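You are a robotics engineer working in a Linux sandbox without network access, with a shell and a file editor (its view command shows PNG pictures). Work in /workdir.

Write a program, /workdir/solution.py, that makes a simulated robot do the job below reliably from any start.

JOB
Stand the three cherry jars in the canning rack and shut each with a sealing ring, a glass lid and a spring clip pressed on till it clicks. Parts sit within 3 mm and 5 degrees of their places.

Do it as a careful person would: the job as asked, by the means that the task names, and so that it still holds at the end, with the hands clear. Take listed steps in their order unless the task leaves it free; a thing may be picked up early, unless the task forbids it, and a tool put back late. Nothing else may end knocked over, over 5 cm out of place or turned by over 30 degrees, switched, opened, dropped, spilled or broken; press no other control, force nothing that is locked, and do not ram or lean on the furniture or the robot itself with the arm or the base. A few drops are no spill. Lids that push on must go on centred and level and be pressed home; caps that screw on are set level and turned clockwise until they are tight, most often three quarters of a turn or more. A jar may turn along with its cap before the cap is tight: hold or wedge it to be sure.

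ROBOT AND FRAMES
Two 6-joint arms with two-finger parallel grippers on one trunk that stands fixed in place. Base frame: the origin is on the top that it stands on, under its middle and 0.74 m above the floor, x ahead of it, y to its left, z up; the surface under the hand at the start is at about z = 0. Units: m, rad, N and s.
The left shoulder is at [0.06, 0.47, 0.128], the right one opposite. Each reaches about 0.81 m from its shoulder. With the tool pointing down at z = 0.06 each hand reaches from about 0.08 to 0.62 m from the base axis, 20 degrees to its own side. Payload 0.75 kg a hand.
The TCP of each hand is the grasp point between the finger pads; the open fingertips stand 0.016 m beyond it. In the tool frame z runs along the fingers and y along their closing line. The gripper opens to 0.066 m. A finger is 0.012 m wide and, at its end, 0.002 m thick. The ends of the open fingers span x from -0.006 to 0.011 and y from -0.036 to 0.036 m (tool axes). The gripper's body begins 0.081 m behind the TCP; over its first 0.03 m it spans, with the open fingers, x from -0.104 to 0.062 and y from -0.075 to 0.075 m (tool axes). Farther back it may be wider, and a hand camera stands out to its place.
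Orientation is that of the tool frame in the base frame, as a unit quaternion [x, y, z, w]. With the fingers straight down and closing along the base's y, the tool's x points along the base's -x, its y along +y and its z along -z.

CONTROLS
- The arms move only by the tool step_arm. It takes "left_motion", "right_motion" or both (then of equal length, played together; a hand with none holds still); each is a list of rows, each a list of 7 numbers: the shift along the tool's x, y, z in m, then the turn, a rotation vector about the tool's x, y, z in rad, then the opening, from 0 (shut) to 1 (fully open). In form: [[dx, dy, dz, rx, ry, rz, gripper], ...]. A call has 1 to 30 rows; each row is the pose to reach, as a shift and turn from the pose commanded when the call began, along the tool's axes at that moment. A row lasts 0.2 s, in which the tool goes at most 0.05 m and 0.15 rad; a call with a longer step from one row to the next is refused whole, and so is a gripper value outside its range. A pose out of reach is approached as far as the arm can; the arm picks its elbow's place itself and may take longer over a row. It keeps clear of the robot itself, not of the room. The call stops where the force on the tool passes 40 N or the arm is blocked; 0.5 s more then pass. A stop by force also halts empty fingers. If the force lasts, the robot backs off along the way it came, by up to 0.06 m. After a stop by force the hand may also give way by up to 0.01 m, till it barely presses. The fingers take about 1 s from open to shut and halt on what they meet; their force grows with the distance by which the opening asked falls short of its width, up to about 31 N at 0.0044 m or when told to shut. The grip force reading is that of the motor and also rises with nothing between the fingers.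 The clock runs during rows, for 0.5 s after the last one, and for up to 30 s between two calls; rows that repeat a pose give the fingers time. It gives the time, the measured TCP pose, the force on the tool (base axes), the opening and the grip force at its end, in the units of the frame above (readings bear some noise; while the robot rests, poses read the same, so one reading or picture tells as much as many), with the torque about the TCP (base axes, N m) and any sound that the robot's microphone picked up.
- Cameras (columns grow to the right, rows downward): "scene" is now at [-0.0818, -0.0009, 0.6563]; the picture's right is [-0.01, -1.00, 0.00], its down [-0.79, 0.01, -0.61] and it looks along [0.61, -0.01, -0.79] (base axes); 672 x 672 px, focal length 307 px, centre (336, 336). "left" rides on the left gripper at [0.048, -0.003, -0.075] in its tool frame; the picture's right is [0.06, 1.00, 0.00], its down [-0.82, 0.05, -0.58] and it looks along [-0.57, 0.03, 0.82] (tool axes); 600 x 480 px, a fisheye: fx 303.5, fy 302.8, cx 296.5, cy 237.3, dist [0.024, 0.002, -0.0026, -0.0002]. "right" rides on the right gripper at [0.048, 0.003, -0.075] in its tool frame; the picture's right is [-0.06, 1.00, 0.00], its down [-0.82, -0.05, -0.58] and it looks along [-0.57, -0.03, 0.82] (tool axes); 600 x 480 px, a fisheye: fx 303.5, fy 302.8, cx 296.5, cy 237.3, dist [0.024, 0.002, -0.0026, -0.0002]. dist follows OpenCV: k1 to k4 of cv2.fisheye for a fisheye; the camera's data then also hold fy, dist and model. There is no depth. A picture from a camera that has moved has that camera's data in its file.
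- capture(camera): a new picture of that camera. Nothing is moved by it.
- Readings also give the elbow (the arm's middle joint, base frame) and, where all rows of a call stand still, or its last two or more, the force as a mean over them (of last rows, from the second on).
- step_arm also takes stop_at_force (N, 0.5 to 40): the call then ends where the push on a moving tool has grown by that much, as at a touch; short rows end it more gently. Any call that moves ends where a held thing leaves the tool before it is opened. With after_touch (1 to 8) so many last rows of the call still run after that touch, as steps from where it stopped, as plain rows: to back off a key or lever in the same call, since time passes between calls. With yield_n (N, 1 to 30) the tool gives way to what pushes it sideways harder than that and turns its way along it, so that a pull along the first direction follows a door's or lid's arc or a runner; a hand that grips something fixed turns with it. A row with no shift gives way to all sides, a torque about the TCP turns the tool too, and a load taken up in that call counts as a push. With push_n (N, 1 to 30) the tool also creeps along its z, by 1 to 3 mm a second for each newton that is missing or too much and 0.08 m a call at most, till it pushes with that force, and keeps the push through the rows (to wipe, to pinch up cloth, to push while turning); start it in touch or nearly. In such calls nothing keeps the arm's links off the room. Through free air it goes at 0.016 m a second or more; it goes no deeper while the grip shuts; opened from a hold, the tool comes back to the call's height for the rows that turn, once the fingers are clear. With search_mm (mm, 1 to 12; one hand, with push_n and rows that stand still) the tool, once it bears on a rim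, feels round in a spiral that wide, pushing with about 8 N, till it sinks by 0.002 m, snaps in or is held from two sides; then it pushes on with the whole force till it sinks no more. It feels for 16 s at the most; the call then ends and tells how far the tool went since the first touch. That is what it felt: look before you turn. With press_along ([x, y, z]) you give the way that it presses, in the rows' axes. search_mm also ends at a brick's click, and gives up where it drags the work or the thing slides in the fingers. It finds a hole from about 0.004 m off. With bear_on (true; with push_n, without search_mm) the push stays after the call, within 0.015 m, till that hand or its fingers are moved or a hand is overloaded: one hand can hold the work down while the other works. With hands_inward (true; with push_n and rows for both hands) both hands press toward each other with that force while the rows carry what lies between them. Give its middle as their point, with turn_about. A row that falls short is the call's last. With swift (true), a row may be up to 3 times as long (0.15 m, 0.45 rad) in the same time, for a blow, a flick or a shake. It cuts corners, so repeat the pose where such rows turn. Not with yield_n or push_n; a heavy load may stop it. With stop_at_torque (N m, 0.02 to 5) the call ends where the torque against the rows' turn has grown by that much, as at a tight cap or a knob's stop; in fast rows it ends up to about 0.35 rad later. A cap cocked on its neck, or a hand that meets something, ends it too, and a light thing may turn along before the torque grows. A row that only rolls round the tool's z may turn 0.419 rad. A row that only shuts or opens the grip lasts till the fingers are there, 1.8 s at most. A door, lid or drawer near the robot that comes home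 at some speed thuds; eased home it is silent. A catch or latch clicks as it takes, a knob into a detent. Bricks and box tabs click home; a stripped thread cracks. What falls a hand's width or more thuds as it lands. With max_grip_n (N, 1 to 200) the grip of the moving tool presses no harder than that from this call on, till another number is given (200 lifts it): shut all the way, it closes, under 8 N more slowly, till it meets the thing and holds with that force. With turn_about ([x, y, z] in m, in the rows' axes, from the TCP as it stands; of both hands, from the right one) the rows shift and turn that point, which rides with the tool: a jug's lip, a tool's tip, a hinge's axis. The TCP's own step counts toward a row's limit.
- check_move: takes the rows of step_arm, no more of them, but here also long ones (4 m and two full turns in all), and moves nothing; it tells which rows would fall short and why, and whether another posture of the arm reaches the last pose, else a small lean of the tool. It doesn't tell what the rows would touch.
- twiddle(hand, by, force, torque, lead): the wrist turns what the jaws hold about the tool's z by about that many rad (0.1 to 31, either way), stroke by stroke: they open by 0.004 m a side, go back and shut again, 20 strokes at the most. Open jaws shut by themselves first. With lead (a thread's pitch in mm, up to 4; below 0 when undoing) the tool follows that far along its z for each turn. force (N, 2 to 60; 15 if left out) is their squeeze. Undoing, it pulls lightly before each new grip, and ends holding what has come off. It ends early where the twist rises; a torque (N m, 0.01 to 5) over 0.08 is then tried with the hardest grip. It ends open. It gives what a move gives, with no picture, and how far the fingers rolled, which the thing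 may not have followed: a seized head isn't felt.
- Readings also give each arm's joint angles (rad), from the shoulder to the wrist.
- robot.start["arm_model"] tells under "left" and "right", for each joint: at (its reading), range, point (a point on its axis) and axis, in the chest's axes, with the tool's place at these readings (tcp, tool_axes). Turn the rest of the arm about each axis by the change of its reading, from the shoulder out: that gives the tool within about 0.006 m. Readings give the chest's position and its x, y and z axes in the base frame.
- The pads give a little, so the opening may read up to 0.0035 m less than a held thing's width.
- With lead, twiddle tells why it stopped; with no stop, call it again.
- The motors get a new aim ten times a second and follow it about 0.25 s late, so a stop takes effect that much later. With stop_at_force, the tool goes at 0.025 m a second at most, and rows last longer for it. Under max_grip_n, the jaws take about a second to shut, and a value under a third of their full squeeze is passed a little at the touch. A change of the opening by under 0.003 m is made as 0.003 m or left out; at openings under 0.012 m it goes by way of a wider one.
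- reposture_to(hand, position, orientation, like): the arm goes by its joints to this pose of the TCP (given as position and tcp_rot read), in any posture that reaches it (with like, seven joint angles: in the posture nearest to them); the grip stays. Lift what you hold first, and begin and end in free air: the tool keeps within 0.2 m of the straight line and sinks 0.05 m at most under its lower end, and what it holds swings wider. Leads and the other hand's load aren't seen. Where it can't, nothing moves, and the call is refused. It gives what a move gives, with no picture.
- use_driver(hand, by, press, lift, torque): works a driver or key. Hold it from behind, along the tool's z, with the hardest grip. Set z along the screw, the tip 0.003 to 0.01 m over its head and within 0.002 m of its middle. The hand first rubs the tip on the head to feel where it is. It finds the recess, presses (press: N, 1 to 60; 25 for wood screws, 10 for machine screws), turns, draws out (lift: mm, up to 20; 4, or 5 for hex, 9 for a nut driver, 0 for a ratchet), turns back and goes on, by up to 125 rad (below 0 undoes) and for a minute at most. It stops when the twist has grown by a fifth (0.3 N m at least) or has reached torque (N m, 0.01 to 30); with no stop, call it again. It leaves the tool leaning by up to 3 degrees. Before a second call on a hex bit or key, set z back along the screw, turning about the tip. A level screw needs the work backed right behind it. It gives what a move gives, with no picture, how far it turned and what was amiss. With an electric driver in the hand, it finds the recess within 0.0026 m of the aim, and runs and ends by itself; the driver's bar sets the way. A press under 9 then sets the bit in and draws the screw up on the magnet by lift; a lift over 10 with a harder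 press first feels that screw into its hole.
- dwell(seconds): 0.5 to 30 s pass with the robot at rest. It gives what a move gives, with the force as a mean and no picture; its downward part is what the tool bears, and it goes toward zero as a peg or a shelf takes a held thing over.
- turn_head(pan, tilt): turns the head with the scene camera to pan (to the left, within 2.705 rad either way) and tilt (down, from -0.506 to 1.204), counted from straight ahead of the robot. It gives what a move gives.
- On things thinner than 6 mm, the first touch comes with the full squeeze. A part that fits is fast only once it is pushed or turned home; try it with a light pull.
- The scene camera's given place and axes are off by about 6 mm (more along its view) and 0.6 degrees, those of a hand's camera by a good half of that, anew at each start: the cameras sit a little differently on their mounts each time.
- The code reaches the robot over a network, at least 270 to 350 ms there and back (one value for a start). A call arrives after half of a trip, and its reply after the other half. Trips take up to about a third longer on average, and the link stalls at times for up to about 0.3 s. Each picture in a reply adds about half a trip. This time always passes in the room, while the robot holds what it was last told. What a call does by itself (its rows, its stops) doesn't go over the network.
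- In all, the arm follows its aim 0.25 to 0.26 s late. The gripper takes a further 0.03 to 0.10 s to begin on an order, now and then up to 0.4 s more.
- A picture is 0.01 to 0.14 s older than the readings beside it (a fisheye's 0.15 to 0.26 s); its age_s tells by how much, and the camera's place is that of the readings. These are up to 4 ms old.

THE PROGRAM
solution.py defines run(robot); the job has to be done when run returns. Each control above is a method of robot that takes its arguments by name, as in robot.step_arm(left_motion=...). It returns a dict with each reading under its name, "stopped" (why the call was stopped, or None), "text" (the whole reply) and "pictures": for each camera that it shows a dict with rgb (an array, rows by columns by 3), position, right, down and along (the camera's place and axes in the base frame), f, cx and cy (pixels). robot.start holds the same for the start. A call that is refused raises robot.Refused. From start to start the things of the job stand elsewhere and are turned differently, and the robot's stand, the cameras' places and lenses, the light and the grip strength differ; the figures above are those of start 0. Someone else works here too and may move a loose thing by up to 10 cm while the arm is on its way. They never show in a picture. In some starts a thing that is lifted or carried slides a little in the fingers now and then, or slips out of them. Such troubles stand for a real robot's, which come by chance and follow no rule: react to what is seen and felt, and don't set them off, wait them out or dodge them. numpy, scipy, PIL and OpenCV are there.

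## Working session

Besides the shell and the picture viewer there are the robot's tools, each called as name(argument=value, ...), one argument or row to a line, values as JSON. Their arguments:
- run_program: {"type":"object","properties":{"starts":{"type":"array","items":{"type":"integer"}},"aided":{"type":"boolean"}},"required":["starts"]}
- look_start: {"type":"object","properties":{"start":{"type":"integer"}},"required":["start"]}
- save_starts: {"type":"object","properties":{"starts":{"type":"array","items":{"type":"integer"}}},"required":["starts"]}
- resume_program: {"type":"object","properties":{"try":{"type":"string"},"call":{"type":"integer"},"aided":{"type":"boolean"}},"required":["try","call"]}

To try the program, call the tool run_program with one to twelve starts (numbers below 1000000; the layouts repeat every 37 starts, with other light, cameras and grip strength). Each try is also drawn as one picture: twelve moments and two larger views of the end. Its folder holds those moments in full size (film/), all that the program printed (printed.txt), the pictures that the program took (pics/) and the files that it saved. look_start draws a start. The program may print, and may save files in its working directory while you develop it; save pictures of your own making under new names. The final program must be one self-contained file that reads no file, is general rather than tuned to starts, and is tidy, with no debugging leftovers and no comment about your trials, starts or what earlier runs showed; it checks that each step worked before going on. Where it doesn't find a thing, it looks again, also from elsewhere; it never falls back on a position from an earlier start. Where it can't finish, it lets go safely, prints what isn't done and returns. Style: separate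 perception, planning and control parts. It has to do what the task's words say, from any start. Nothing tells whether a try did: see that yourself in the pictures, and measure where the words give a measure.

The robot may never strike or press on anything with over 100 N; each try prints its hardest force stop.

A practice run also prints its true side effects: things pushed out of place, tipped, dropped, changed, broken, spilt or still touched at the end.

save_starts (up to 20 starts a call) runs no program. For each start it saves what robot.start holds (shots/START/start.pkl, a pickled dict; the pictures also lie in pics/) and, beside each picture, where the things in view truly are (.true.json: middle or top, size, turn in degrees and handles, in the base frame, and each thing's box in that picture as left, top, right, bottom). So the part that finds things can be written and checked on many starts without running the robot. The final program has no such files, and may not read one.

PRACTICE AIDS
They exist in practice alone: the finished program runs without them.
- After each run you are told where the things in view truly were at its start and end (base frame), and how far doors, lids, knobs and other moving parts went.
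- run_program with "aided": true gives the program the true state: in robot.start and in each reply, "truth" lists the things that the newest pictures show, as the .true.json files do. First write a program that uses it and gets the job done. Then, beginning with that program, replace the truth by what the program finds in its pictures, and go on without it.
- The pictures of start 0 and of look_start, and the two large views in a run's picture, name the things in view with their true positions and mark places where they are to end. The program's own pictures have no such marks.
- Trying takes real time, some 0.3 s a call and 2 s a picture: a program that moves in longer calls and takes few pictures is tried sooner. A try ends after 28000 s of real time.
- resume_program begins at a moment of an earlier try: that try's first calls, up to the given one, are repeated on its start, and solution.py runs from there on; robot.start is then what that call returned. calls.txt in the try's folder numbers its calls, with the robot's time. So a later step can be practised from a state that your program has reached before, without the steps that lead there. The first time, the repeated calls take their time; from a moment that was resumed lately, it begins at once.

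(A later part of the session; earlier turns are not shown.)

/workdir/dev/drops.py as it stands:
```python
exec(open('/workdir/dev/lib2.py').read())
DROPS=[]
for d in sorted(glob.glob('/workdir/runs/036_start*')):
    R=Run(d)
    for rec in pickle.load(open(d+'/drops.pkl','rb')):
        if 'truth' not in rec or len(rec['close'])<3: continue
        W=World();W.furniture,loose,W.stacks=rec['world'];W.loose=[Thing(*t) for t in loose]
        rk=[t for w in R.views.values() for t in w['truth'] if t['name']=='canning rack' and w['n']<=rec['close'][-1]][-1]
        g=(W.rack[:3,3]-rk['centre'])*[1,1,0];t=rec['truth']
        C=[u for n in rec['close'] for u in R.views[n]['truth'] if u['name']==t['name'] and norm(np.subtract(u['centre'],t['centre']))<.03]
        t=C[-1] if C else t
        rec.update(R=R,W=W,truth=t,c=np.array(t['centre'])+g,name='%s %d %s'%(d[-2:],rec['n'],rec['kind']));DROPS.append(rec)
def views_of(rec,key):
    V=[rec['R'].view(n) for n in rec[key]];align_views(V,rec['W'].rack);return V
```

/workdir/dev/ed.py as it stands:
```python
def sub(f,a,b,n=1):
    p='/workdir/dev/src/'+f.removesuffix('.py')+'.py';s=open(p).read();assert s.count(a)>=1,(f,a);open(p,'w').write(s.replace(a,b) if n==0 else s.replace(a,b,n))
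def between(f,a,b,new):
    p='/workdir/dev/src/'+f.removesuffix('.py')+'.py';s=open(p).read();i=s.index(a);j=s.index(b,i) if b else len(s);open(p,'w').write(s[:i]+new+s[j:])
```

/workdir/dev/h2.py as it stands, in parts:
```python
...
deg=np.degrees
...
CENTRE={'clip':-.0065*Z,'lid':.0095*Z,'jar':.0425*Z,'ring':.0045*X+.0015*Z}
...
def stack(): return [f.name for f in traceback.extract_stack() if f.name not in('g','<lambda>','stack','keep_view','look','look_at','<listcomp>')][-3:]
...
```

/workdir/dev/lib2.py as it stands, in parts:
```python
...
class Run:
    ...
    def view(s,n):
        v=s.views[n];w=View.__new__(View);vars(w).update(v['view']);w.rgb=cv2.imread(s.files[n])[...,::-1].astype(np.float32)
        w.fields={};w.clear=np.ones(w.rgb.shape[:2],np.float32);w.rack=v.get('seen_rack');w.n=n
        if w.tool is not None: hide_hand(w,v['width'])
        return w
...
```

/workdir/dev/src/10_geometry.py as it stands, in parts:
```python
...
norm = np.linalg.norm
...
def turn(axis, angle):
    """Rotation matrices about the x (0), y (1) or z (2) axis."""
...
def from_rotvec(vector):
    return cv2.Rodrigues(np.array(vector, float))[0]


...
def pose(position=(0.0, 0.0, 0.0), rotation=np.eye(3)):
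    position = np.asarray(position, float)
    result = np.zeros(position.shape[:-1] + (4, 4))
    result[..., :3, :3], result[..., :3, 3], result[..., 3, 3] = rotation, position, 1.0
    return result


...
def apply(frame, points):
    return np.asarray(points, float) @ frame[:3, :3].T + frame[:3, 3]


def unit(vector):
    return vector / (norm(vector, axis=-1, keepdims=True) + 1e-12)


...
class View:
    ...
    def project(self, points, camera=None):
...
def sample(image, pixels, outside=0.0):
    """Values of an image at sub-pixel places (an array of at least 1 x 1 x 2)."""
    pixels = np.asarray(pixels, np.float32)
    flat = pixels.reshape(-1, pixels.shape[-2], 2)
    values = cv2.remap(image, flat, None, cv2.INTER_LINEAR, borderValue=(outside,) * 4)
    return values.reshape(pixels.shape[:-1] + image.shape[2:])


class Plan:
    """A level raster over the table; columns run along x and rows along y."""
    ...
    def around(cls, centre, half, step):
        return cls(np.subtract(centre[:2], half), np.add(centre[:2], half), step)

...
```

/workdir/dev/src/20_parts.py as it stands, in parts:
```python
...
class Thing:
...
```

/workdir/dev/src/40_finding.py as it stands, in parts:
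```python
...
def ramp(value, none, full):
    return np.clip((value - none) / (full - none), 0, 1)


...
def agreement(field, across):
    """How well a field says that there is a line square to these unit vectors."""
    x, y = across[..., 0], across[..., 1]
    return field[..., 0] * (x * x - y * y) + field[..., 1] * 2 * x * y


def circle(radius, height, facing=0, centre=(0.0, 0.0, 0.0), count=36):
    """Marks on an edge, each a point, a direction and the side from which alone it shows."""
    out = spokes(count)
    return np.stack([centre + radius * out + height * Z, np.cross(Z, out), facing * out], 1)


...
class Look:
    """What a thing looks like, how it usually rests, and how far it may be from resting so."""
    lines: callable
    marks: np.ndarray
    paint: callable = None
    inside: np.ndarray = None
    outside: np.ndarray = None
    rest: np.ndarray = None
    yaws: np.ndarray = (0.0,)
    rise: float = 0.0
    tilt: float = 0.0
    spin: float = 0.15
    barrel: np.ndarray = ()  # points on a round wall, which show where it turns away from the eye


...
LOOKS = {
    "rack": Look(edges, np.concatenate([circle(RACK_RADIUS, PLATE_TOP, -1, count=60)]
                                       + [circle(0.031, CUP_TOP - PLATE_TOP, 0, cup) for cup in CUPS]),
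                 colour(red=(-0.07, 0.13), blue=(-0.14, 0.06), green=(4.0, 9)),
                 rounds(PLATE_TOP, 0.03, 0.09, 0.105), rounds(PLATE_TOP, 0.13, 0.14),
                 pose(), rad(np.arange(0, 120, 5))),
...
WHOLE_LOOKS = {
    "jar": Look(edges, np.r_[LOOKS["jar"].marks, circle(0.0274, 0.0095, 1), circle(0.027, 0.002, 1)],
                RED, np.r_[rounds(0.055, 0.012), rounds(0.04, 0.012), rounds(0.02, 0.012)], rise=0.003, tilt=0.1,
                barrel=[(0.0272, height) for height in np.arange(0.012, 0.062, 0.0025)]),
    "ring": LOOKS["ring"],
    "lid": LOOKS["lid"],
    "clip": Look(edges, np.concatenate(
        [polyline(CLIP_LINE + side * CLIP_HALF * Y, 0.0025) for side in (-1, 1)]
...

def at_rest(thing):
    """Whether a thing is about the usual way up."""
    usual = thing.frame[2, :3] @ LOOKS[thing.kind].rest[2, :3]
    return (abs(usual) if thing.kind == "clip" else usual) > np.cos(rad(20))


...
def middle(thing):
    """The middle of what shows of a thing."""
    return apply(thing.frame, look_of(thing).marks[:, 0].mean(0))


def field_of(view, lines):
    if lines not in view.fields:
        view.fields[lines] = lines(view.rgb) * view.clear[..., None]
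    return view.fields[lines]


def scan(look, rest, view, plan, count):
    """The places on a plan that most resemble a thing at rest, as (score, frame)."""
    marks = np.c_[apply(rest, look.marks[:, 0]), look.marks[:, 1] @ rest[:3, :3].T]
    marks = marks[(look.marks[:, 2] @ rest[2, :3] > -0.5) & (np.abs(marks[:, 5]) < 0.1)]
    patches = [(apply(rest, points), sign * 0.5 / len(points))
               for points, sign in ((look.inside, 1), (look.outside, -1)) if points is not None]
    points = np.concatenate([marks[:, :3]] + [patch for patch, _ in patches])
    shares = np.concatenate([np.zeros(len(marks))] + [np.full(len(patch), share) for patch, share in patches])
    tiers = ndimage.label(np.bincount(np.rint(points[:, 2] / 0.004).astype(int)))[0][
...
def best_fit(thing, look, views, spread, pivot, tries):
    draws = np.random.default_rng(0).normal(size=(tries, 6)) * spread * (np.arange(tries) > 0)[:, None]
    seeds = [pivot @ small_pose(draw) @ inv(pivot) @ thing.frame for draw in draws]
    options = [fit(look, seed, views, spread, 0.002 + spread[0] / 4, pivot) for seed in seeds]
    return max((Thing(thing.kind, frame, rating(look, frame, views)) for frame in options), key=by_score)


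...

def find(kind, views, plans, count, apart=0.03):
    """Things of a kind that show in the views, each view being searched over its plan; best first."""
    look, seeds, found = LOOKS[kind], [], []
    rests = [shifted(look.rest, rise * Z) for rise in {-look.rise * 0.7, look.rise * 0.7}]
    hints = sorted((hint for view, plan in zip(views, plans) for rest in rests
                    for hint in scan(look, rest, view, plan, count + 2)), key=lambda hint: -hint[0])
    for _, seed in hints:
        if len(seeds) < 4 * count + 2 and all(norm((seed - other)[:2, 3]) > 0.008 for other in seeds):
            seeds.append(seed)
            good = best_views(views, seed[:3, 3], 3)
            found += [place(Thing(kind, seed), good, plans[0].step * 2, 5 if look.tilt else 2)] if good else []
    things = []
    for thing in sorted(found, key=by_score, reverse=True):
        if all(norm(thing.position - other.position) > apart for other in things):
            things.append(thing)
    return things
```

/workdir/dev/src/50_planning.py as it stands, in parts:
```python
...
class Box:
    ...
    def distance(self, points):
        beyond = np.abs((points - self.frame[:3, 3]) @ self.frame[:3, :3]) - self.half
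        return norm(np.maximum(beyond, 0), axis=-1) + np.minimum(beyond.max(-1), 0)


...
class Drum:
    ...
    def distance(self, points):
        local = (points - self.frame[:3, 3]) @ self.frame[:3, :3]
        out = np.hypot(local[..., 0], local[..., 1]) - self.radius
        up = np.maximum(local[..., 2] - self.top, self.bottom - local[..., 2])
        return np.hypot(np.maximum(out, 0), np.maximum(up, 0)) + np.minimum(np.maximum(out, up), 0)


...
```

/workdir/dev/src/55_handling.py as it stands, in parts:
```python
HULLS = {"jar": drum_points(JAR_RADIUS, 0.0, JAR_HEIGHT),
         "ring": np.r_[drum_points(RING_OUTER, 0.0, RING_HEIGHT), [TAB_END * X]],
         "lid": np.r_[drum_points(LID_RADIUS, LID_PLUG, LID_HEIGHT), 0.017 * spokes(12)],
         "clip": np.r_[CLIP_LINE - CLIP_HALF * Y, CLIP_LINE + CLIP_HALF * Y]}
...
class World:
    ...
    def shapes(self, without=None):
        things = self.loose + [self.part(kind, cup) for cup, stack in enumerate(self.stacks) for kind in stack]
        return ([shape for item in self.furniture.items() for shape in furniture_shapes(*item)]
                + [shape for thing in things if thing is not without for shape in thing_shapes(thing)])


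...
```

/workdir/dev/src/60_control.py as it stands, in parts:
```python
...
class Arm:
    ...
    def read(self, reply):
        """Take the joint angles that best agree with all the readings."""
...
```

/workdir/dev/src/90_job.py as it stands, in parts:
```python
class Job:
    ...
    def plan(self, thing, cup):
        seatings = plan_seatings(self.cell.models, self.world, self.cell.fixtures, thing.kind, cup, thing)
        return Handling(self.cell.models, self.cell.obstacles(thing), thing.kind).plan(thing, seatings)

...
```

View /workdir/v/a.png

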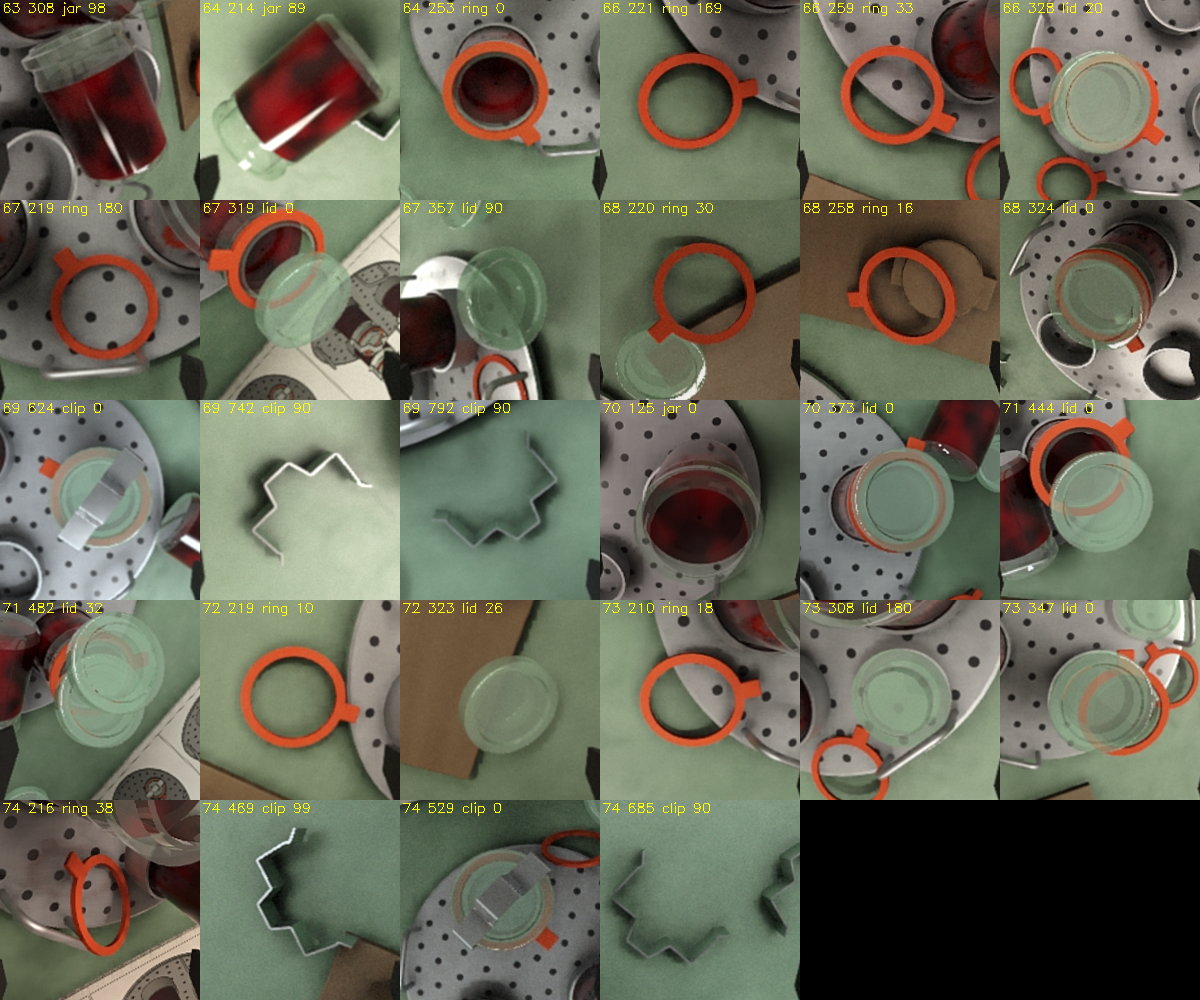

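```bash
cd /workdir && cat > dev/src/45_fallen.py <<'E'


# A thing that has fallen can lie anyhow, so its pose is bred from random guesses.

class Ground:
    """The distance to the table and to the known things on it, over a plan."""

    STEP = 0.005

    def __init__(self, shapes, plan):
        self.low = np.r_[plan.low - 0.06, -0.02]
        lines = map(np.arange, self.low, np.r_[plan.xy[-1, -1] + 0.06, 0.2], [self.STEP] * 3)
        points = np.stack(np.meshgrid(*lines, indexing="ij"), -1)
        centre, reach = points.mean((0, 1, 2)), norm(points[-1, -1, -1] - self.low) / 2
        self.distances = points[..., 2]
        for shape in shapes:
            if shape.distance(centre) < reach:
                self.distances = np.minimum(self.distances, shape.distance(points))

    def gaps(self, kind, frames):
        """How far a thing at each of these poses floats (or, below zero, sinks in)."""
        cells = (spread_out(frames, HULLS[kind]) - self.low) / self.STEP
        return ndimage.map_coordinates(self.distances, np.moveaxis(cells, -1, 0), order=1, mode="nearest").min(-1)

    def doubt(self, kind, frames):
        return 0.15 * ramp(np.abs(self.gaps(kind, frames)), 0.002, 0.014)


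def spread_out(frames, points):
    """The same points in each of many frames."""
    return points @ frames[:, :3, :3].transpose(0, 2, 1) + frames[:, None, :3, 3]


def resemblance(look, frames, view, blur):
    """A quick and tolerant measure of how well a view shows a thing at each of many poses."""
    marks = look.marks[np.linspace(0, len(look.marks) - 1, 40).astype(int)]
    sigma = max(1.0, blur * view.focal[0] / np.median(norm(frames[:, :3, 3] - view.eye, axis=1)))
    field = cv2.GaussianBlur(field_of(view, look.lines), (0, 0), sigma) * sigma
    field /= np.maximum(1.0, norm(field, axis=2, keepdims=True))
    pixels, ahead = (view.project(spread_out(frames, marks[:, 0] + step * marks[:, 1])) for step in (0.0, 0.001))
    scores = -agreement(sample(field, pixels), unit(ahead - pixels)).mean(1)
    if look.paint:
        paint = cv2.GaussianBlur(field_of(view, look.paint), (0, 0), sigma / 2)
        scores += look.painted * sample(paint, view.project(spread_out(frames, look.inside))).mean(1)
    return scores


def random_poses(kind, plan, count, ground, random):
    """Poses in which a thing touches the ground: half of them turned anyhow, half as it tends to lie."""
    lies = np.array(LIES[kind])[random.integers(len(LIES[kind]), size=count // 2)]
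    axes = np.r_[turn(2, random.uniform(0, 2 * np.pi, len(lies))) @ lies,
                 Rotation.from_quat(random.normal(size=(len(lies), 4))).as_matrix()]
    places = random.uniform(np.r_[plan.low, 0.0], np.r_[plan.xy[-1, -1], 0.13], (len(axes), 3))
    frames = pose(places - axes @ HULLS[kind].mean(0), axes)
    for _ in range(4):
        frames[:, 2, 3] -= ground.gaps(kind, frames)
    return frames


def fittest(frames, scores, centre, count):
    """The best poses, but only a few from each neighbourhood."""
    order, taken = np.argsort(-scores)[:40 * count], Counter()
    chosen = []
    for k, cell in zip(order, map(tuple, np.rint(spread_out(frames[order], centre[None])[:, 0] / 0.025))):
        taken[cell] += 1
        if taken[cell] <= count // 12 and len(chosen) < count:
            chosen.append(k)
    return frames[chosen]


def find_fallen(kind, views, plan, shapes):
    """Things of a kind that lie anyhow on a plan, among or upon these shapes; best first."""
    look, centre, ground = WHOLE_LOOKS[kind], HULLS[kind].mean(0), Ground(shapes, plan)
    random = np.random.default_rng(len(views))

    def merit(frames, blur):
        return np.concatenate([np.mean([resemblance(look, part, view, blur) for view in views], 0) - ground.doubt(kind, part)
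                               for part in np.array_split(frames, len(frames) // 20000 + 1)])

    frames = random_poses(kind, plan, 60000, ground, random)
    frames = fittest(frames, merit(frames, 0.004), centre, 300)
    for blur in np.geomspace(0.004, 0.0012, 8):
        steps = random.normal(size=(30, len(frames), 6)) * (1, 1, 1, 45, 45, 45) * blur * random.lognormal(-0.4, 0.8, (30, len(frames), 1))
        steps[0] = 0.0
        steps = steps.reshape(-1, 6)
        moves = pose(centre) @ pose(steps[:, :3], Rotation.from_rotvec(steps[:, 3:]).as_matrix()) @ pose(-centre)
        brood = frames @ moves.reshape(30, -1, 4, 4)
        scores = merit(brood.reshape(-1, 4, 4), blur).reshape(30, -1)
        frames = fittest(brood[scores.argmax(0), np.arange(len(frames))], scores.max(0), centre, int(0.8 * len(frames)))
    found = []
    for frame in frames:
        thing = best_fit(Thing(kind, frame), look, views, np.array([0.003] * 3 + [0.15] * 3), frame @ pose(centre), 1)
        thing.score -= ground.doubt(kind, thing.frame[None])[0]
        found.append(thing)
    return distinct(found)
E
cat > /tmp/e.py <<'E'
exec(open('/workdir/dev/ed.py').read())
between('40_finding','    things = []\n    for thing in sorted(found, key=by_score',None,'''    return distinct(found)


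def distinct(found):
    """The best of the things found at each place, best first."""
    things = []
    for thing in sorted(found, key=by_score, reverse=True):
        if all(norm(middle(thing) - middle(other)) > 0.03 for other in things):
            things.append(thing)
    return things
''')
sub('40_finding','def find(kind, views, plans, count, apart=0.03):','def find(kind, views, plans, count):')
between('40_finding','def field_of(','def scan(','''def field_of(view, feature):
    """A feature of a view's picture, which is nil where the view is not clear."""
    if feature not in view.fields:
        view.fields[feature] = (np.atleast_3d(feature(view.rgb)) * view.clear[..., None]).squeeze()
    return view.fields[feature]


''')
sub('40_finding','''    barrel: np.ndarray = ()''','''    painted: float = 1.0  # how much its colour tells
    barrel: np.ndarray = ()''')
sub('40_finding','''    "lid": LOOKS["lid"],
''','''    "lid": Look(edges, np.r_[LOOKS["lid"].marks[:72], circle(0.0278, 0.0095), circle(0.017, 0.0005, count=18)],
                LOOKS["lid"].paint, LOOKS["lid"].inside, rise=0.003, tilt=0.1, painted=0.3),
''')
sub('40_finding','''def at_rest(thing):''','''LIES = {"jar": [turn(0, 0), turn(0, np.pi / 2)], "ring": [turn(0, 0)], "lid": [turn(0, 0), turn(0, np.pi)],
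        "clip": [turn(0, 0), turn(0, np.pi / 2), turn(0, np.pi)]}


def at_rest(thing):''')
E
python3 /tmp/e.py
cat > dev/f1.py <<'E'
exec(open('/workdir/dev/drops.py').read())
import time,multiprocessing as mp
cv2.setNumThreads(1)
def others(r): return [q['c'] for q in DROPS if q['R'] is r['R'] and q['kind']==r['kind'] and q['n']<r['n']]+[apply(t.frame,CENTRE[t.kind]) for t in r['W'].loose+[r['W'].part(k,c) for c,s in enumerate(r['W'].stacks) for k in s] if t.kind==r['kind']]
def tilt(th): return deg(np.arccos(th.frame[2,2]))
def one(k):
    r=DROPS[k];out=r['name'].ljust(12)+'T%3d z%3d'%(r['truth']['tilt'],r['c'][2]*1e3);res=[]
    for key,c,h in (('survey',r['tip'],.13),('close',r['c']+[.008,-.006,0],.03)):
        if key not in MODE or norm((r['c']-c)[:2])>.14: out+=' | -'.ljust(34);res.append(None);continue
        V=views_of(r,key);t=time.time();F=find_fallen(r['kind'],V,Plan.around(c,h,.005),r['W'].shapes())
        F=[f for f in F if norm(apply(f.frame,CENTRE[f.kind])-r['c'])<.02 or all(norm(apply(f.frame,CENTRE[f.kind])-o)>.025 for o in others(r))]
        e=[norm(apply(f.frame,CENTRE[f.kind])-r['c']) for f in F];j=next((j for j,x in enumerate(e) if x<.02),None)
        out+=(' | '+('MISS' if j is None else '#%d %.2f e%2.0f t%3.0f'%(j,F[j].score,e[j]*1e3,tilt(F[j])))+' fp %.2f %.0fs'%(max([f.score for i,f in enumerate(F) if i!=j],default=0),time.time()-t)).ljust(34)
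        res.append([(f.frame,f.score) for f in F])
    print(out,flush=True);return res
if __name__=='__main__':
    kinds=sys.argv[1].split(',');MODE=sys.argv[2] if len(sys.argv)>2 else 'survey close'
    ks=[k for k,r in enumerate(DROPS) if r['kind'] in kinds]
    with mp.Pool(2) as P: pickle.dump(dict(zip(ks,P.map(one,ks,1))),open('/tmp/f1.pkl','wb'))
E
cd dev && OMP_NUM_THREADS=1 timeout 570 python3 f1.py jar,ring
```

```text
64 253 ring T  0 z 94 | #0 0.76 e 1 t  1 fp 0.47 11s    | MISS fp 0.00 6s                
66 221 ring T169 z  8 | #0 0.77 e 2 t168 fp 0.31 10s    | MISS fp 0.00 7s                
66 259 ring T 33 z 18 | #0 0.60 e 1 t 33 fp 0.29 10s    | #0 0.75 e 2 t148 fp 0.24 8s    
67 219 ring T180 z 12 | #0 0.63 e 1 t  1 fp 0.23 10s    | #0 0.73 e 1 t  0 fp 0.26 9s    
68 220 ring T 30 z 17 | #0 0.70 e 2 t 29 fp 0.27 9s     | #0 0.78 e 2 t 30 fp 0.17 7s    
68 258 ring T 16 z 18 | #0 0.78 e 2 t 16 fp 0.29 9s     | #0 0.79 e 2 t 15 fp 0.28 9s    
71 339 ring T  0 z 10 | #0 0.77 e 1 t  1 fp 0.24 10s    | #0 0.79 e 1 t  1 fp 0.22 8s    
71 377 ring T  0 z 10 | #0 0.78 e 1 t  1 fp 0.26 8s     | #0 0.79 e 1 t  1 fp 0.24 7s    
72 256 ring T  0 z 10 | #0 0.77 e 2 t  1 fp 0.34 8s     | #0 0.79 e 2 t  0 fp 0.21 7s    
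73 210 ring T 18 z 11 | #0 0.74 e 1 t 17 fp 0.33 10s    | #0 0.82 e 1 t 17 fp 0.20 7s    
74 216 ring T 38 z 28 | #0 0.77 e 1 t 39 fp 0.25 10s    | #0 0.61 e 1 t147 fp 0.31 8s    
numpy/_core/fromnumeric.py:3860: RuntimeWarning: Mean of empty slice.
  return _methods._mean(a, axis=axis, dtype=dtype,
numpy/_core/_methods.py:144: RuntimeWarning: invalid value encountered in scalar divide
  ret = ret.dtype.type(ret / rcount)
numpy/_core/fromnumeric.py:3860: RuntimeWarning: Mean of empty slice.
  return _methods._mean(a, axis=axis, dtype=dtype,
numpy/_core/_methods.py:144: RuntimeWarning: invalid value encountered in scalar divide
  ret = ret.dtype.type(ret / rcount)
multiprocessing.pool.RemoteTraceback: 
"""
Traceback (most recent call last):
  File "/workdir/dev/f1.py", line 10, in one
    V=views_of(r,key);t=time.time();F=find_fallen(r['kind'],V,Plan.around(c,h,.005),r['W'].shapes())
                                      ~~~~~~~~~~~^^^^^^^^^^^^^^^^^^^^^^^^^^^^^^^^^^^^^^^^^^^^^^^^^^^
  File "<string>", line 938, in find_fallen
  File "<string>", line 927, in merit
  File "<string>", line 891, in resemblance
  File "<string>", line 274, in sample
cv2.error: OpenCV(4.12.0) /io/opencv/modules/imgproc/src/imgwarp.cpp:1703: error: (-215:Assertion failed) !_map1.empty() in function 'remap'

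"""

The above exception was the direct cause of the following exception:

Traceback (most recent call last):
  File "/workdir/dev/f1.py", line 19, in <module>
    with mp.Pool(2) as P: pickle.dump(dict(zip(ks,P.map(one,ks,1))),open('/tmp/f1.pkl','wb'))
                                                  ~~~~~^^^^^^^^^^
cv2.error: OpenCV(4.12.0) /io/opencv/modules/imgproc/src/imgwarp.cpp:1703: error: (-215:Assertion failed) !_map1.empty() in function 'remap'
```

```bash
cd /workdir && cat > /tmp/e.py <<'E'
exec(open('/workdir/dev/ed.py').read())
between('45_fallen','def fittest(','def find_fallen(','''def fittest(frames, scores, centre, count):
    """The best poses, but only some from each neighbourhood and only two that are alike."""
    order, taken, chosen = np.argsort(-scores)[:40 * count], Counter(), []
    cells = np.rint(spread_out(frames[order], centre[None])[:, 0] / 0.025)
    for k, cell, axis in zip(order, map(tuple, cells), map(tuple, np.rint(2 * frames[order, :3, 2]))):
        if taken[cell] < count / 8 and taken[cell, axis] < 2 + count / 60 and len(chosen) < count:
            taken.update([cell, (cell, axis)])
            chosen.append(k)
    return frames[chosen]


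''')
sub('45_fallen','for blur in np.geomspace(0.004, 0.0012, 8):','for blur, count in np.geomspace((0.004, 240), (0.0012, 40), 8):')
sub('45_fallen','int(0.8 * len(frames))','int(count)')
E
python3 /tmp/e.py; cd dev && OMP_NUM_THREADS=1 timeout 570 python3 f1.py jar,lid,clip 2>&1 | sort -k3,3 -s
```

```text
69 624 clip T  0 z100 | MISS fp 0.31 7s                 | MISS fp 0.22 6s                
69 792 clip T 90 z  7 | #0 0.40 e 2 t 89 fp 0.27 6s     | #0 0.42 e 2 t 91 fp 0.19 6s    
69 742 clip T 90 z  7 | #0 0.38 e 1 t 98 fp 0.32 7s     | #0 0.40 e 2 t 91 fp 0.16 7s    
74 469 clip T 99 z 11 | -                               | #0 0.43 e 1 t 99 fp 0.16 8s    
74 529 clip T  0 z100 | MISS fp 0.33 7s                 | MISS fp 0.34 5s                
74 685 clip T 90 z  7 | MISS fp 0.30 8s                 | #1 0.13 e11 t104 fp 0.36 7s    
63 308 jar  T 98 z 43 | #0 0.27 e 3 t 98 fp 0.18 15s    | #0 0.33 e 1 t 97 fp 0.17 12s   
63 113 jar  T  0 z 52 | #0 0.45 e 0 t  0 fp 0.25 15s    | #0 0.51 e 0 t  0 fp 0.24 12s   
64 214 jar  T 89 z 28 | #1 0.19 e 2 t 89 fp 0.27 15s    | #0 0.39 e 1 t 89 fp 0.19 10s   
65 157 jar  T  0 z 52 | #0 0.44 e 1 t  0 fp 0.23 14s    | #0 0.51 e 1 t  0 fp 0.29 13s   
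65 353 jar  T 89 z 28 | #0 0.35 e 2 t 89 fp 0.19 11s    | #0 0.35 e 3 t 90 fp 0.12 12s   
66 113 jar  T 88 z 27 | #2 0.11 e10 t 83 fp 0.22 12s    | #0 0.17 e16 t 94 fp 0.12 12s   
66 183 jar  T 88 z 27 | #2 0.21 e18 t103 fp 0.23 16s    | #0 0.40 e 2 t 88 fp 0.15 13s   
67 180 jar  T  0 z 42 | #0 0.59 e 1 t  0 fp 0.26 15s    | #0 0.53 e 0 t  1 fp 0.30 11s   
68 112 jar  T 88 z 27 | -                               | #0 0.37 e 2 t 87 fp 0.13 14s   
68 182 jar  T 89 z 28 | #0 0.25 e18 t 73 fp 0.24 16s    | #0 0.36 e 2 t 89 fp 0.18 12s   
69 112 jar  T 89 z 28 | #1 0.18 e 5 t 88 fp 0.20 12s    | #1 0.18 e18 t 54 fp 0.19 12s   
69 216 jar  T  0 z 52 | #0 0.43 e 0 t  1 fp 0.15 16s    | #0 0.46 e 1 t  0 fp 0.19 13s   
70 195 jar  T 90 z 27 | -                               | #0 0.46 e 0 t 90 fp 0.16 9s    
70 125 jar  T  0 z 72 | #0 0.56 e 1 t  0 fp 0.29 15s    | #0 0.42 e 0 t  0 fp 0.20 13s   
71 113 jar  T  0 z 42 | -                               | #0 0.58 e 0 t  0 fp 0.31 11s   
72 180 jar  T 88 z 27 | -                               | #0 0.41 e 1 t 88 fp 0.13 11s   
72 112 jar  T  0 z 42 | #0 0.54 e 2 t  0 fp 0.21 11s    | #0 0.52 e 2 t  0 fp 0.25 11s   
74 177 jar  T 88 z 27 | #0 0.32 e 2 t 87 fp 0.14 14s    | #0 0.33 e 1 t 87 fp 0.14 12s   
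66 328 lid  T 20 z103 | #3 0.32 e 8 t163 fp 0.36 11s    | #0 0.40 e 9 t169 fp 0.00 9s    
66 365 lid  T  0 z 10 | #0 0.41 e 1 t  1 fp 0.27 11s    | #0 0.48 e 1 t  0 fp 0.23 8s    
67 319 lid  T  0 z105 | MISS fp 0.37 10s                | #0 0.34 e 0 t  1 fp 0.18 8s    
67 357 lid  T 90 z 28 | #2 0.31 e 2 t 88 fp 0.36 11s    | #1 0.38 e 2 t 89 fp 0.44 10s   
68 324 lid  T  0 z 96 | #4 0.24 e 3 t  6 fp 0.32 10s    | #0 0.33 e 4 t178 fp 0.22 9s    
68 361 lid  T  0 z 18 | MISS fp 0.30 9s                 | #0 0.41 e 2 t  1 fp 0.26 8s    
69 355 lid  T  0 z 10 | -                               | #0 0.55 e 3 t  0 fp 0.11 8s    
69 411 lid  T  0 z 10 | #1 0.44 e 3 t  6 fp 0.47 11s    | #0 0.51 e 2 t  1 fp 0.22 7s    
70 335 lid  T  0 z 10 | #0 0.47 e 1 t  0 fp 0.39 7s     | #0 0.55 e 1 t  1 fp 0.19 8s    
70 373 lid  T  0 z 96 | #1 0.33 e 6 t177 fp 0.34 9s     | #0 0.50 e 1 t177 fp 0.25 8s    
71 444 lid  T  0 z105 | #2 0.35 e 1 t  2 fp 0.50 10s    | #0 0.48 e 1 t  1 fp 0.24 10s   
71 482 lid  T 32 z105 | MISS fp 0.50 11s                | MISS fp 0.35 8s                
72 323 lid  T 26 z 16 | #1 0.38 e 5 t 25 fp 0.47 10s    | #0 0.43 e 5 t 25 fp 0.12 9s    
72 360 lid  T  0 z 10 | #2 0.38 e 2 t  0 fp 0.42 10s    | #0 0.43 e 3 t  2 fp 0.29 6s    
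73 308 lid  T180 z 20 | #1 0.32 e 0 t179 fp 0.42 11s    | #0 0.43 e 1 t179 fp 0.24 7s    
73 347 lid  T  0 z105 | #0 0.39 e 0 t  0 fp 0.39 10s    | #0 0.46 e 1 t  1 fp 0.20 8s    
74 332 lid  T  0 z 10 | #0 0.39 e 1 t  1 fp 0.30 10s    | #0 0.47 e 1 t  0 fp 0.24 11s   
74 369 lid  T  0 z 10 | #0 0.43 e 2 t  2 fp 0.20 8s     | #0 0.52 e 2 t  1 fp 0.16 9s    
```

```bash
cd /workdir && wc -l dev/src/* && cat dev/src/10_geometry* dev/src/20_parts*
```

```text
   311 dev/src/10_geometry.py
    45 dev/src/20_parts.py
   149 dev/src/30_calibration.py
   345 dev/src/40_finding.py
    95 dev/src/45_fallen.py
   316 dev/src/50_planning.py
   329 dev/src/55_handling.py
   253 dev/src/60_control.py
    84 dev/src/70_workcell.py
   188 dev/src/80_scout.py
   262 dev/src/90_job.py
  2377 total
"""Stand three cherry jars in the canning rack and shut each with ring, lid and clip.

Parts of the program: geometry, perception, planning, control and the job itself.
Units are metres, radians and newtons; poses are 4 x 4 matrices in the base frame.
"""
import copy
import itertools
from collections import Counter
from dataclasses import dataclass

import cv2
import numpy as np
from scipy import ndimage
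from scipy.optimize import least_squares
from scipy.sparse import coo_matrix, csgraph
from scipy.spatial import cKDTree
from scipy.spatial.transform import Rotation

# =====================================================================================
# Geometry
# =====================================================================================

X, Y, Z = np.eye(3)
SIDES = ("left", "right")
rad = np.radians
inv = np.linalg.inv
norm = np.linalg.norm


class Trouble(Exception):
    """A step that did not work out."""


def turn(axis, angle):
    """Rotation matrices about the x (0), y (1) or z (2) axis."""
    angle = np.asarray(angle, float)
    i, j = (axis + 1) % 3, (axis + 2) % 3
    matrix = np.zeros(angle.shape + (3, 3))
    matrix[..., axis, axis] = 1.0
    matrix[..., i, i] = matrix[..., j, j] = np.cos(angle)
    matrix[..., j, i] = np.sin(angle)
    matrix[..., i, j] = -matrix[..., j, i]
    return matrix


def from_rotvec(vector):
    return cv2.Rodrigues(np.array(vector, float))[0]


def to_rotvec(matrix):
    return Rotation.from_matrix(matrix[..., :3, :3]).as_rotvec()


def pose(position=(0.0, 0.0, 0.0), rotation=np.eye(3)):
    position = np.asarray(position, float)
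    result = np.zeros(position.shape[:-1] + (4, 4))
    result[..., :3, :3], result[..., :3, 3], result[..., 3, 3] = rotation, position, 1.0
    return result


def small_pose(six):
    """The pose for a shift (first three numbers) and a rotation vector (last three)."""
    return pose(six[:3], from_rotvec(six[3:]))


def flat_pose(x, y, z, yaw):
    return pose((x, y, z), turn(2, yaw))


def shifted(frame, shift):
    return pose(frame[:3, 3] + shift, frame[:3, :3])


def blend(first, second, share):
    rotation = from_rotvec(share * to_rotvec(first[:3, :3].T @ second[:3, :3]))
    return pose(first[:3, 3] + share * (second[:3, 3] - first[:3, 3]), first[:3, :3] @ rotation)


def apply(frame, points):
    return np.asarray(points, float) @ frame[:3, :3].T + frame[:3, 3]


def unit(vector):
    return vector / (norm(vector, axis=-1, keepdims=True) + 1e-12)


def wrap(angle, period=2 * np.pi):
    return (angle + period / 2) % period - period / 2


def bearing(vector):
    return np.arctan2(vector[1], vector[0])


def heading(angle):
    return np.stack([np.cos(angle), np.sin(angle), np.zeros_like(angle)], -1)


def spokes(count):
    """Level unit vectors all the way round."""
    return heading(np.arange(count) * 2 * np.pi / count)


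def angle_between(first, second):
    return np.arccos(np.clip(unit(first) @ unit(second), -1.0, 1.0))


def tool_axes(azimuth, lean=0.0):
    """Fingers down with the camera looking towards azimuth, the tips then leant that way."""
    return turn(2, azimuth) @ turn(1, np.pi - lean)


class Kinematics:
    """The nominal arm: waist, shoulder, elbow and a three-joint wrist."""

    UPPER_ARM = np.array([0.0595, 0.0, 0.3])
    FOREARM = 0.3
    HAND = 0.1997
    JOINTS = [0, 1, 3, 4, 5, 6]
    MASSES = ((1, 0.8), (2, 0.3), (3, 0.45), (5, 0.75))

    def __init__(self, start, side):
        model = start["arm_model"][side]
        self.shoulder = np.round(np.add(start["chest position"], model["point"][1]), 3)
        mirrored = np.sign(model["axis"][0][2])
        self.sign = np.array([mirrored, 1, 1, mirrored, 1, mirrored])
        self.low, self.high = np.array(model["range"])[self.JOINTS].T

    def chain(self, q):
        """Elbow, wrist centre and tool pose for one or many sets of joint angles."""
        q = np.asarray(q, float)
        waist = turn(2, q[..., 0])
        elbow = self.shoulder + waist @ turn(1, q[..., 1]) @ self.UPPER_ARM
        forearm = waist @ turn(1, q[..., 1] + q[..., 2])
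        wrist = elbow + self.FOREARM * forearm[..., 2]
        hand = forearm @ turn(2, q[..., 3]) @ turn(1, q[..., 4]) @ turn(2, q[..., 5])
        return elbow, wrist, pose(wrist + self.HAND * hand[..., 2], hand)

    def forward(self, q):
        return self.chain(q)[2]

    def inverse(self, tool):
        """Joint angles, elbow up and wrist bent down, for one or many poses; NaN if out of reach."""
        x, y, z = np.moveaxis(tool[..., :3, 3] - self.HAND * tool[..., :3, 2] - self.shoulder, -1, 0)
        upper, kink = norm(self.UPPER_ARM), np.arctan2(self.UPPER_ARM[0], self.UPPER_ARM[2])
        cosine = (x * x + y * y + z * z - upper ** 2 - self.FOREARM ** 2) / (2 * upper * self.FOREARM)
        bend = np.arccos(np.where(np.abs(cosine) <= 1, cosine, np.nan))
        waist, elbow = np.arctan2(y, x), bend + kink
        shoulder = np.arctan2(np.hypot(x, y), z) - kink - np.arctan2(
            self.FOREARM * np.sin(bend), upper + self.FOREARM * cosine)
        rest = turn(1, -shoulder - elbow) @ turn(2, -waist) @ tool[..., :3, :3]
        return np.stack([waist, shoulder, elbow, np.arctan2(rest[..., 1, 2], rest[..., 0, 2]),
                         np.arccos(np.clip(rest[..., 2, 2], -1, 1)),
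                         np.arctan2(rest[..., 2, 1], -rest[..., 2, 0])], -1)

    def axes(self, q):
        """A point on each joint's axis, and the axes."""
        elbow, wrist, tool = self.chain(q)
        waist = turn(2, q[0])
        forearm = waist @ turn(1, q[1] + q[2]) @ turn(2, q[3])
        return (np.array([self.shoulder, self.shoulder, elbow, elbow, wrist, wrist]),
                np.array([Z, waist[:, 1], waist[:, 1], forearm[:, 2], forearm[:, 1], tool[:3, 2]]))

    def levers(self, q, point):
        """How each joint moves a point of the hand (6 x 3)."""
        origins, axes = self.axes(q)
        return np.cross(axes, point - origins)

    def gravity(self, q, payload=0.0):
        """The torque that the arm's weight and a payload put on each joint."""
        elbow, wrist, tool = self.chain(q)
        origins, axes = self.axes(q)
        centres = ((self.shoulder + elbow) / 2, elbow + 0.35 * (wrist - elbow),
                   elbow + 0.75 * (wrist - elbow), tool[:3, 3] - 0.12 * tool[:3, 2], tool[:3, 3])
        torque = np.zeros(6)
        for (last, mass), centre in zip(self.MASSES + ((5, payload),), centres):
            torque[:last + 1] -= 9.81 * mass * np.cross(axes, centre - origins)[:last + 1, 2]
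        return torque


class ArmModel:
    """The true arm: the nominal one with errors in joint zeros, footing and camera mount."""

    SPREAD = np.array([0.02, 0.012, 0.012, 0.04, 0.03, 0.03]
                      + [0.004] * 3 + [0.01] * 3 + [0.0025] * 3 + [0.005] * 3)

    def __init__(self, start, side):
        self.nominal = Kinematics(start, side)
        read = pose(start[side + "_position"],
                    Rotation.from_quat(start[side + "_tcp_rot"]).as_matrix())
        self.given_mount = inv(read) @ given_camera(start["pictures"][side])
        self.set_errors(np.zeros(len(self.SPREAD)))

    def set_errors(self, errors):
        self.errors = np.array(errors)
        foot = pose(self.nominal.shoulder)
        self.footing = foot @ small_pose(errors[6:12]) @ inv(foot)
        self.mount = self.given_mount @ small_pose(errors[12:])

    def tool(self, q):
        return self.footing @ self.nominal.forward(q + self.errors[:6])

    def camera(self, q):
        return self.tool(q) @ self.mount

    def joints(self, tool):
        return self.nominal.inverse(inv(self.footing) @ tool) - self.errors[:6]


def given_camera(picture):
    axes = np.array([picture["right"], picture["down"], picture["along"]]).T
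    return pose(picture["position"], Rotation.from_matrix(axes).as_matrix())


class View:
    """A picture with its lens, the pose of its camera and, where known, those of tool and rack."""

    def __init__(self, picture, camera):
        self.rgb = np.asarray(picture["rgb"], np.float32)
        self.camera = camera
        self.centre = np.array([picture["cx"], picture["cy"]], float)
        self.focal = np.array([picture["f"], picture.get("fy", picture["f"])], float)
        self.fisheye = picture.get("dist")
        self.clear = np.ones(self.rgb.shape[:2], np.float32)
        self.fields = {}
        self.tool = self.rack = None

    @property
    def eye(self):
        return self.camera[:3, 3]

    def hide(self, points):
        """Leave out the part of the picture that a body with these corners covers."""
        hull = cv2.convexHull(np.rint(self.project(points)).astype(np.int32))
        cv2.fillConvexPoly(self.clear, hull, 0.0)
        cv2.polylines(self.clear, [hull], True, 0.0, 5)

    def _stretch(self, angle):
        k, square = self.fisheye, angle * angle
        return 1 + square * (k[0] + square * (k[1] + square * (k[2] + square * k[3])))

    def project(self, points, camera=None):
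        camera = self.camera if camera is None else camera
        local = (np.asarray(points, float) - camera[:3, 3]) @ camera[:3, :3]
        if self.fisheye is None:
            scale = 1 / np.maximum(local[..., 2], 1e-6)
        else:
            off_axis = np.hypot(local[..., 0], local[..., 1]) + 1e-12
            angle = np.arctan2(off_axis, local[..., 2])
            scale = angle * self._stretch(np.minimum(angle, 1.5)) / off_axis
        return self.centre + self.focal * local[..., :2] * scale[..., None]

    def rays(self, pixels):
        plane = (np.asarray(pixels, float) - self.centre) / self.focal
        radius = norm(plane, axis=-1, keepdims=True) + 1e-12
        if self.fisheye is None:
            angle = np.arctan(radius)
        else:
            angle = radius
            for _ in range(6):
                angle = radius / self._stretch(angle)
        local = np.concatenate([plane * np.sin(angle) / radius, np.cos(angle)], -1)
        return local @ self.camera[:3, :3].T

    def on_level(self, pixels, height):
        rays = self.rays(pixels)
        return self.eye + rays * ((height - self.eye[2]) / np.minimum(rays[..., 2:], -1e-3))


def sample(image, pixels, outside=0.0):
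    """Values of an image at sub-pixel places (an array of at least 1 x 1 x 2)."""
    pixels = np.asarray(pixels, np.float32)
    flat = pixels.reshape(-1, pixels.shape[-2], 2)
    values = cv2.remap(image, flat, None, cv2.INTER_LINEAR, borderValue=(outside,) * 4)
    return values.reshape(pixels.shape[:-1] + image.shape[2:])


class Plan:
    """A level raster over the table; columns run along x and rows along y."""

    def __init__(self, low, high, step):
        self.low, self.step = np.array(low[:2], float), step
        x, y = (np.arange(a, b, step) for a, b in zip(low[:2], high[:2]))
        self.xy = np.stack(np.meshgrid(x, y), -1)

    @classmethod
    def around(cls, centre, half, step):
        return cls(np.subtract(centre[:2], half), np.add(centre[:2], half), step)

    def points(self, height):
        return np.dstack([self.xy, np.full(self.xy.shape[:2], height)])

    def draw(self, view, image, height):
        """An image of a view as it looks from straight above on the level at this height."""
        return sample(image, view.project(self.points(height)))

    def blur(self, image, size):
        return cv2.GaussianBlur(image, (0, 0), size / self.step)

    def peaks(self, score, apart, least):
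        """Places (x, y, score) of the local maxima, best first, to a fraction of a cell."""
        size = 2 * int(apart / self.step) + 1
        top = (score >= cv2.dilate(score, np.ones((size, size), np.uint8))) & (score > least)
        top[[0, -1]] = top[:, [0, -1]] = False
        row, column = np.nonzero(top)
        here, shifts = score[row, column], []
        for down, across in ((0, 1), (1, 0)):
            before, after = score[row - down, column - across], score[row + down, column + across]
            shifts.append(0.5 * (before - after) / np.minimum(before - 2 * here + after, -1e-9))
        found = np.c_[self.xy[row, column] + self.step * np.transpose(shifts), here]
        return found[np.argsort(-here)]


# Sizes of the things.  Jar, ring and lid have their origin in the middle of the underside,
# the ring with its tab along x.  The clip spans x, with its origin under its shoulders.

RACK_RADIUS = 0.115
PLATE_TOP = 0.01
CUP_TOP, CUP_RADIUS = 0.03, 0.032
CUPS = 0.062 * heading(rad([90, 210, 330])) + PLATE_TOP * Z
HANDLES = rad([30, 150, 270])
HANDLE_OUT, HANDLE_HALF, HANDLE_TOP = 0.105, 0.028, 0.045
HOLES = np.concatenate([0.113 * share * spokes(6 * (k + 1)) + PLATE_TOP * Z
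                        for k, share in enumerate((0.16, 0.36, 0.56, 0.74, 0.9))])
BOARD_TOP, PEG_SEAT = 0.008, 0.02
RING_BOARD, CLIP_BOARD = (0.135, 0.105), (0.135, 0.04)
PEGS = np.array([(x, -0.05, 0.0) for x in (-0.09, 0.0, 0.09)])
BLOCK_HALF, BLOCK_TOP, BLOCK_PITCH = (0.025, 0.013), 0.038, 0.09
POT_RADIUS, POT_HEIGHT, POT_HANDLES = 0.122, 0.17, 0.157
LEAFLET_HALF, LEAFLET_DEPTH, LEAFLET_HEIGHT = 0.21, 0.193, 0.265

JAR_RADIUS, JAR_SHOULDER, JAR_FLANGE, JAR_HEIGHT = 0.028, 0.0634, 0.082, 0.085
JAR_MASS = 0.2
RING_INNER, RING_OUTER, RING_HEIGHT = 0.0232, 0.0285, 0.003
TAB_END, TAB_HALF = 0.0375, 0.005
LID_RADIUS, LID_PLUG, LID_HEIGHT = 0.028, 0.009, 0.019
CLIP_HALF, CLIP_HUMP, CLIP_STAND = 0.007, 0.014, 0.027
CLIP_SIDE = np.array([[0.008, 0.0134], [0.012, 0.0006], [0.0294, 0.0006], [0.0294, -0.0196],
                      [0.0286, -0.0211], [0.0333, -0.0264]])
CLIP_LINE = np.insert(np.r_[CLIP_SIDE[::-1] * (-1, 1), CLIP_SIDE], 1, 0.0, axis=1)

# How high above the jar's foot each part sits in the end.
SEATS = {"jar": 0.0, "ring": JAR_FLANGE, "lid": JAR_HEIGHT - LID_PLUG,
         "clip": JAR_HEIGHT - LID_PLUG + LID_HEIGHT}


@dataclass(eq=False)
class Thing:
    kind: str
    frame: np.ndarray
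    score: float = 0.0
    failed: tuple = ()  # the tool's axes in tries at picking it up that came to nothing

    @property
    def position(self):
        return self.frame[:3, 3]
```

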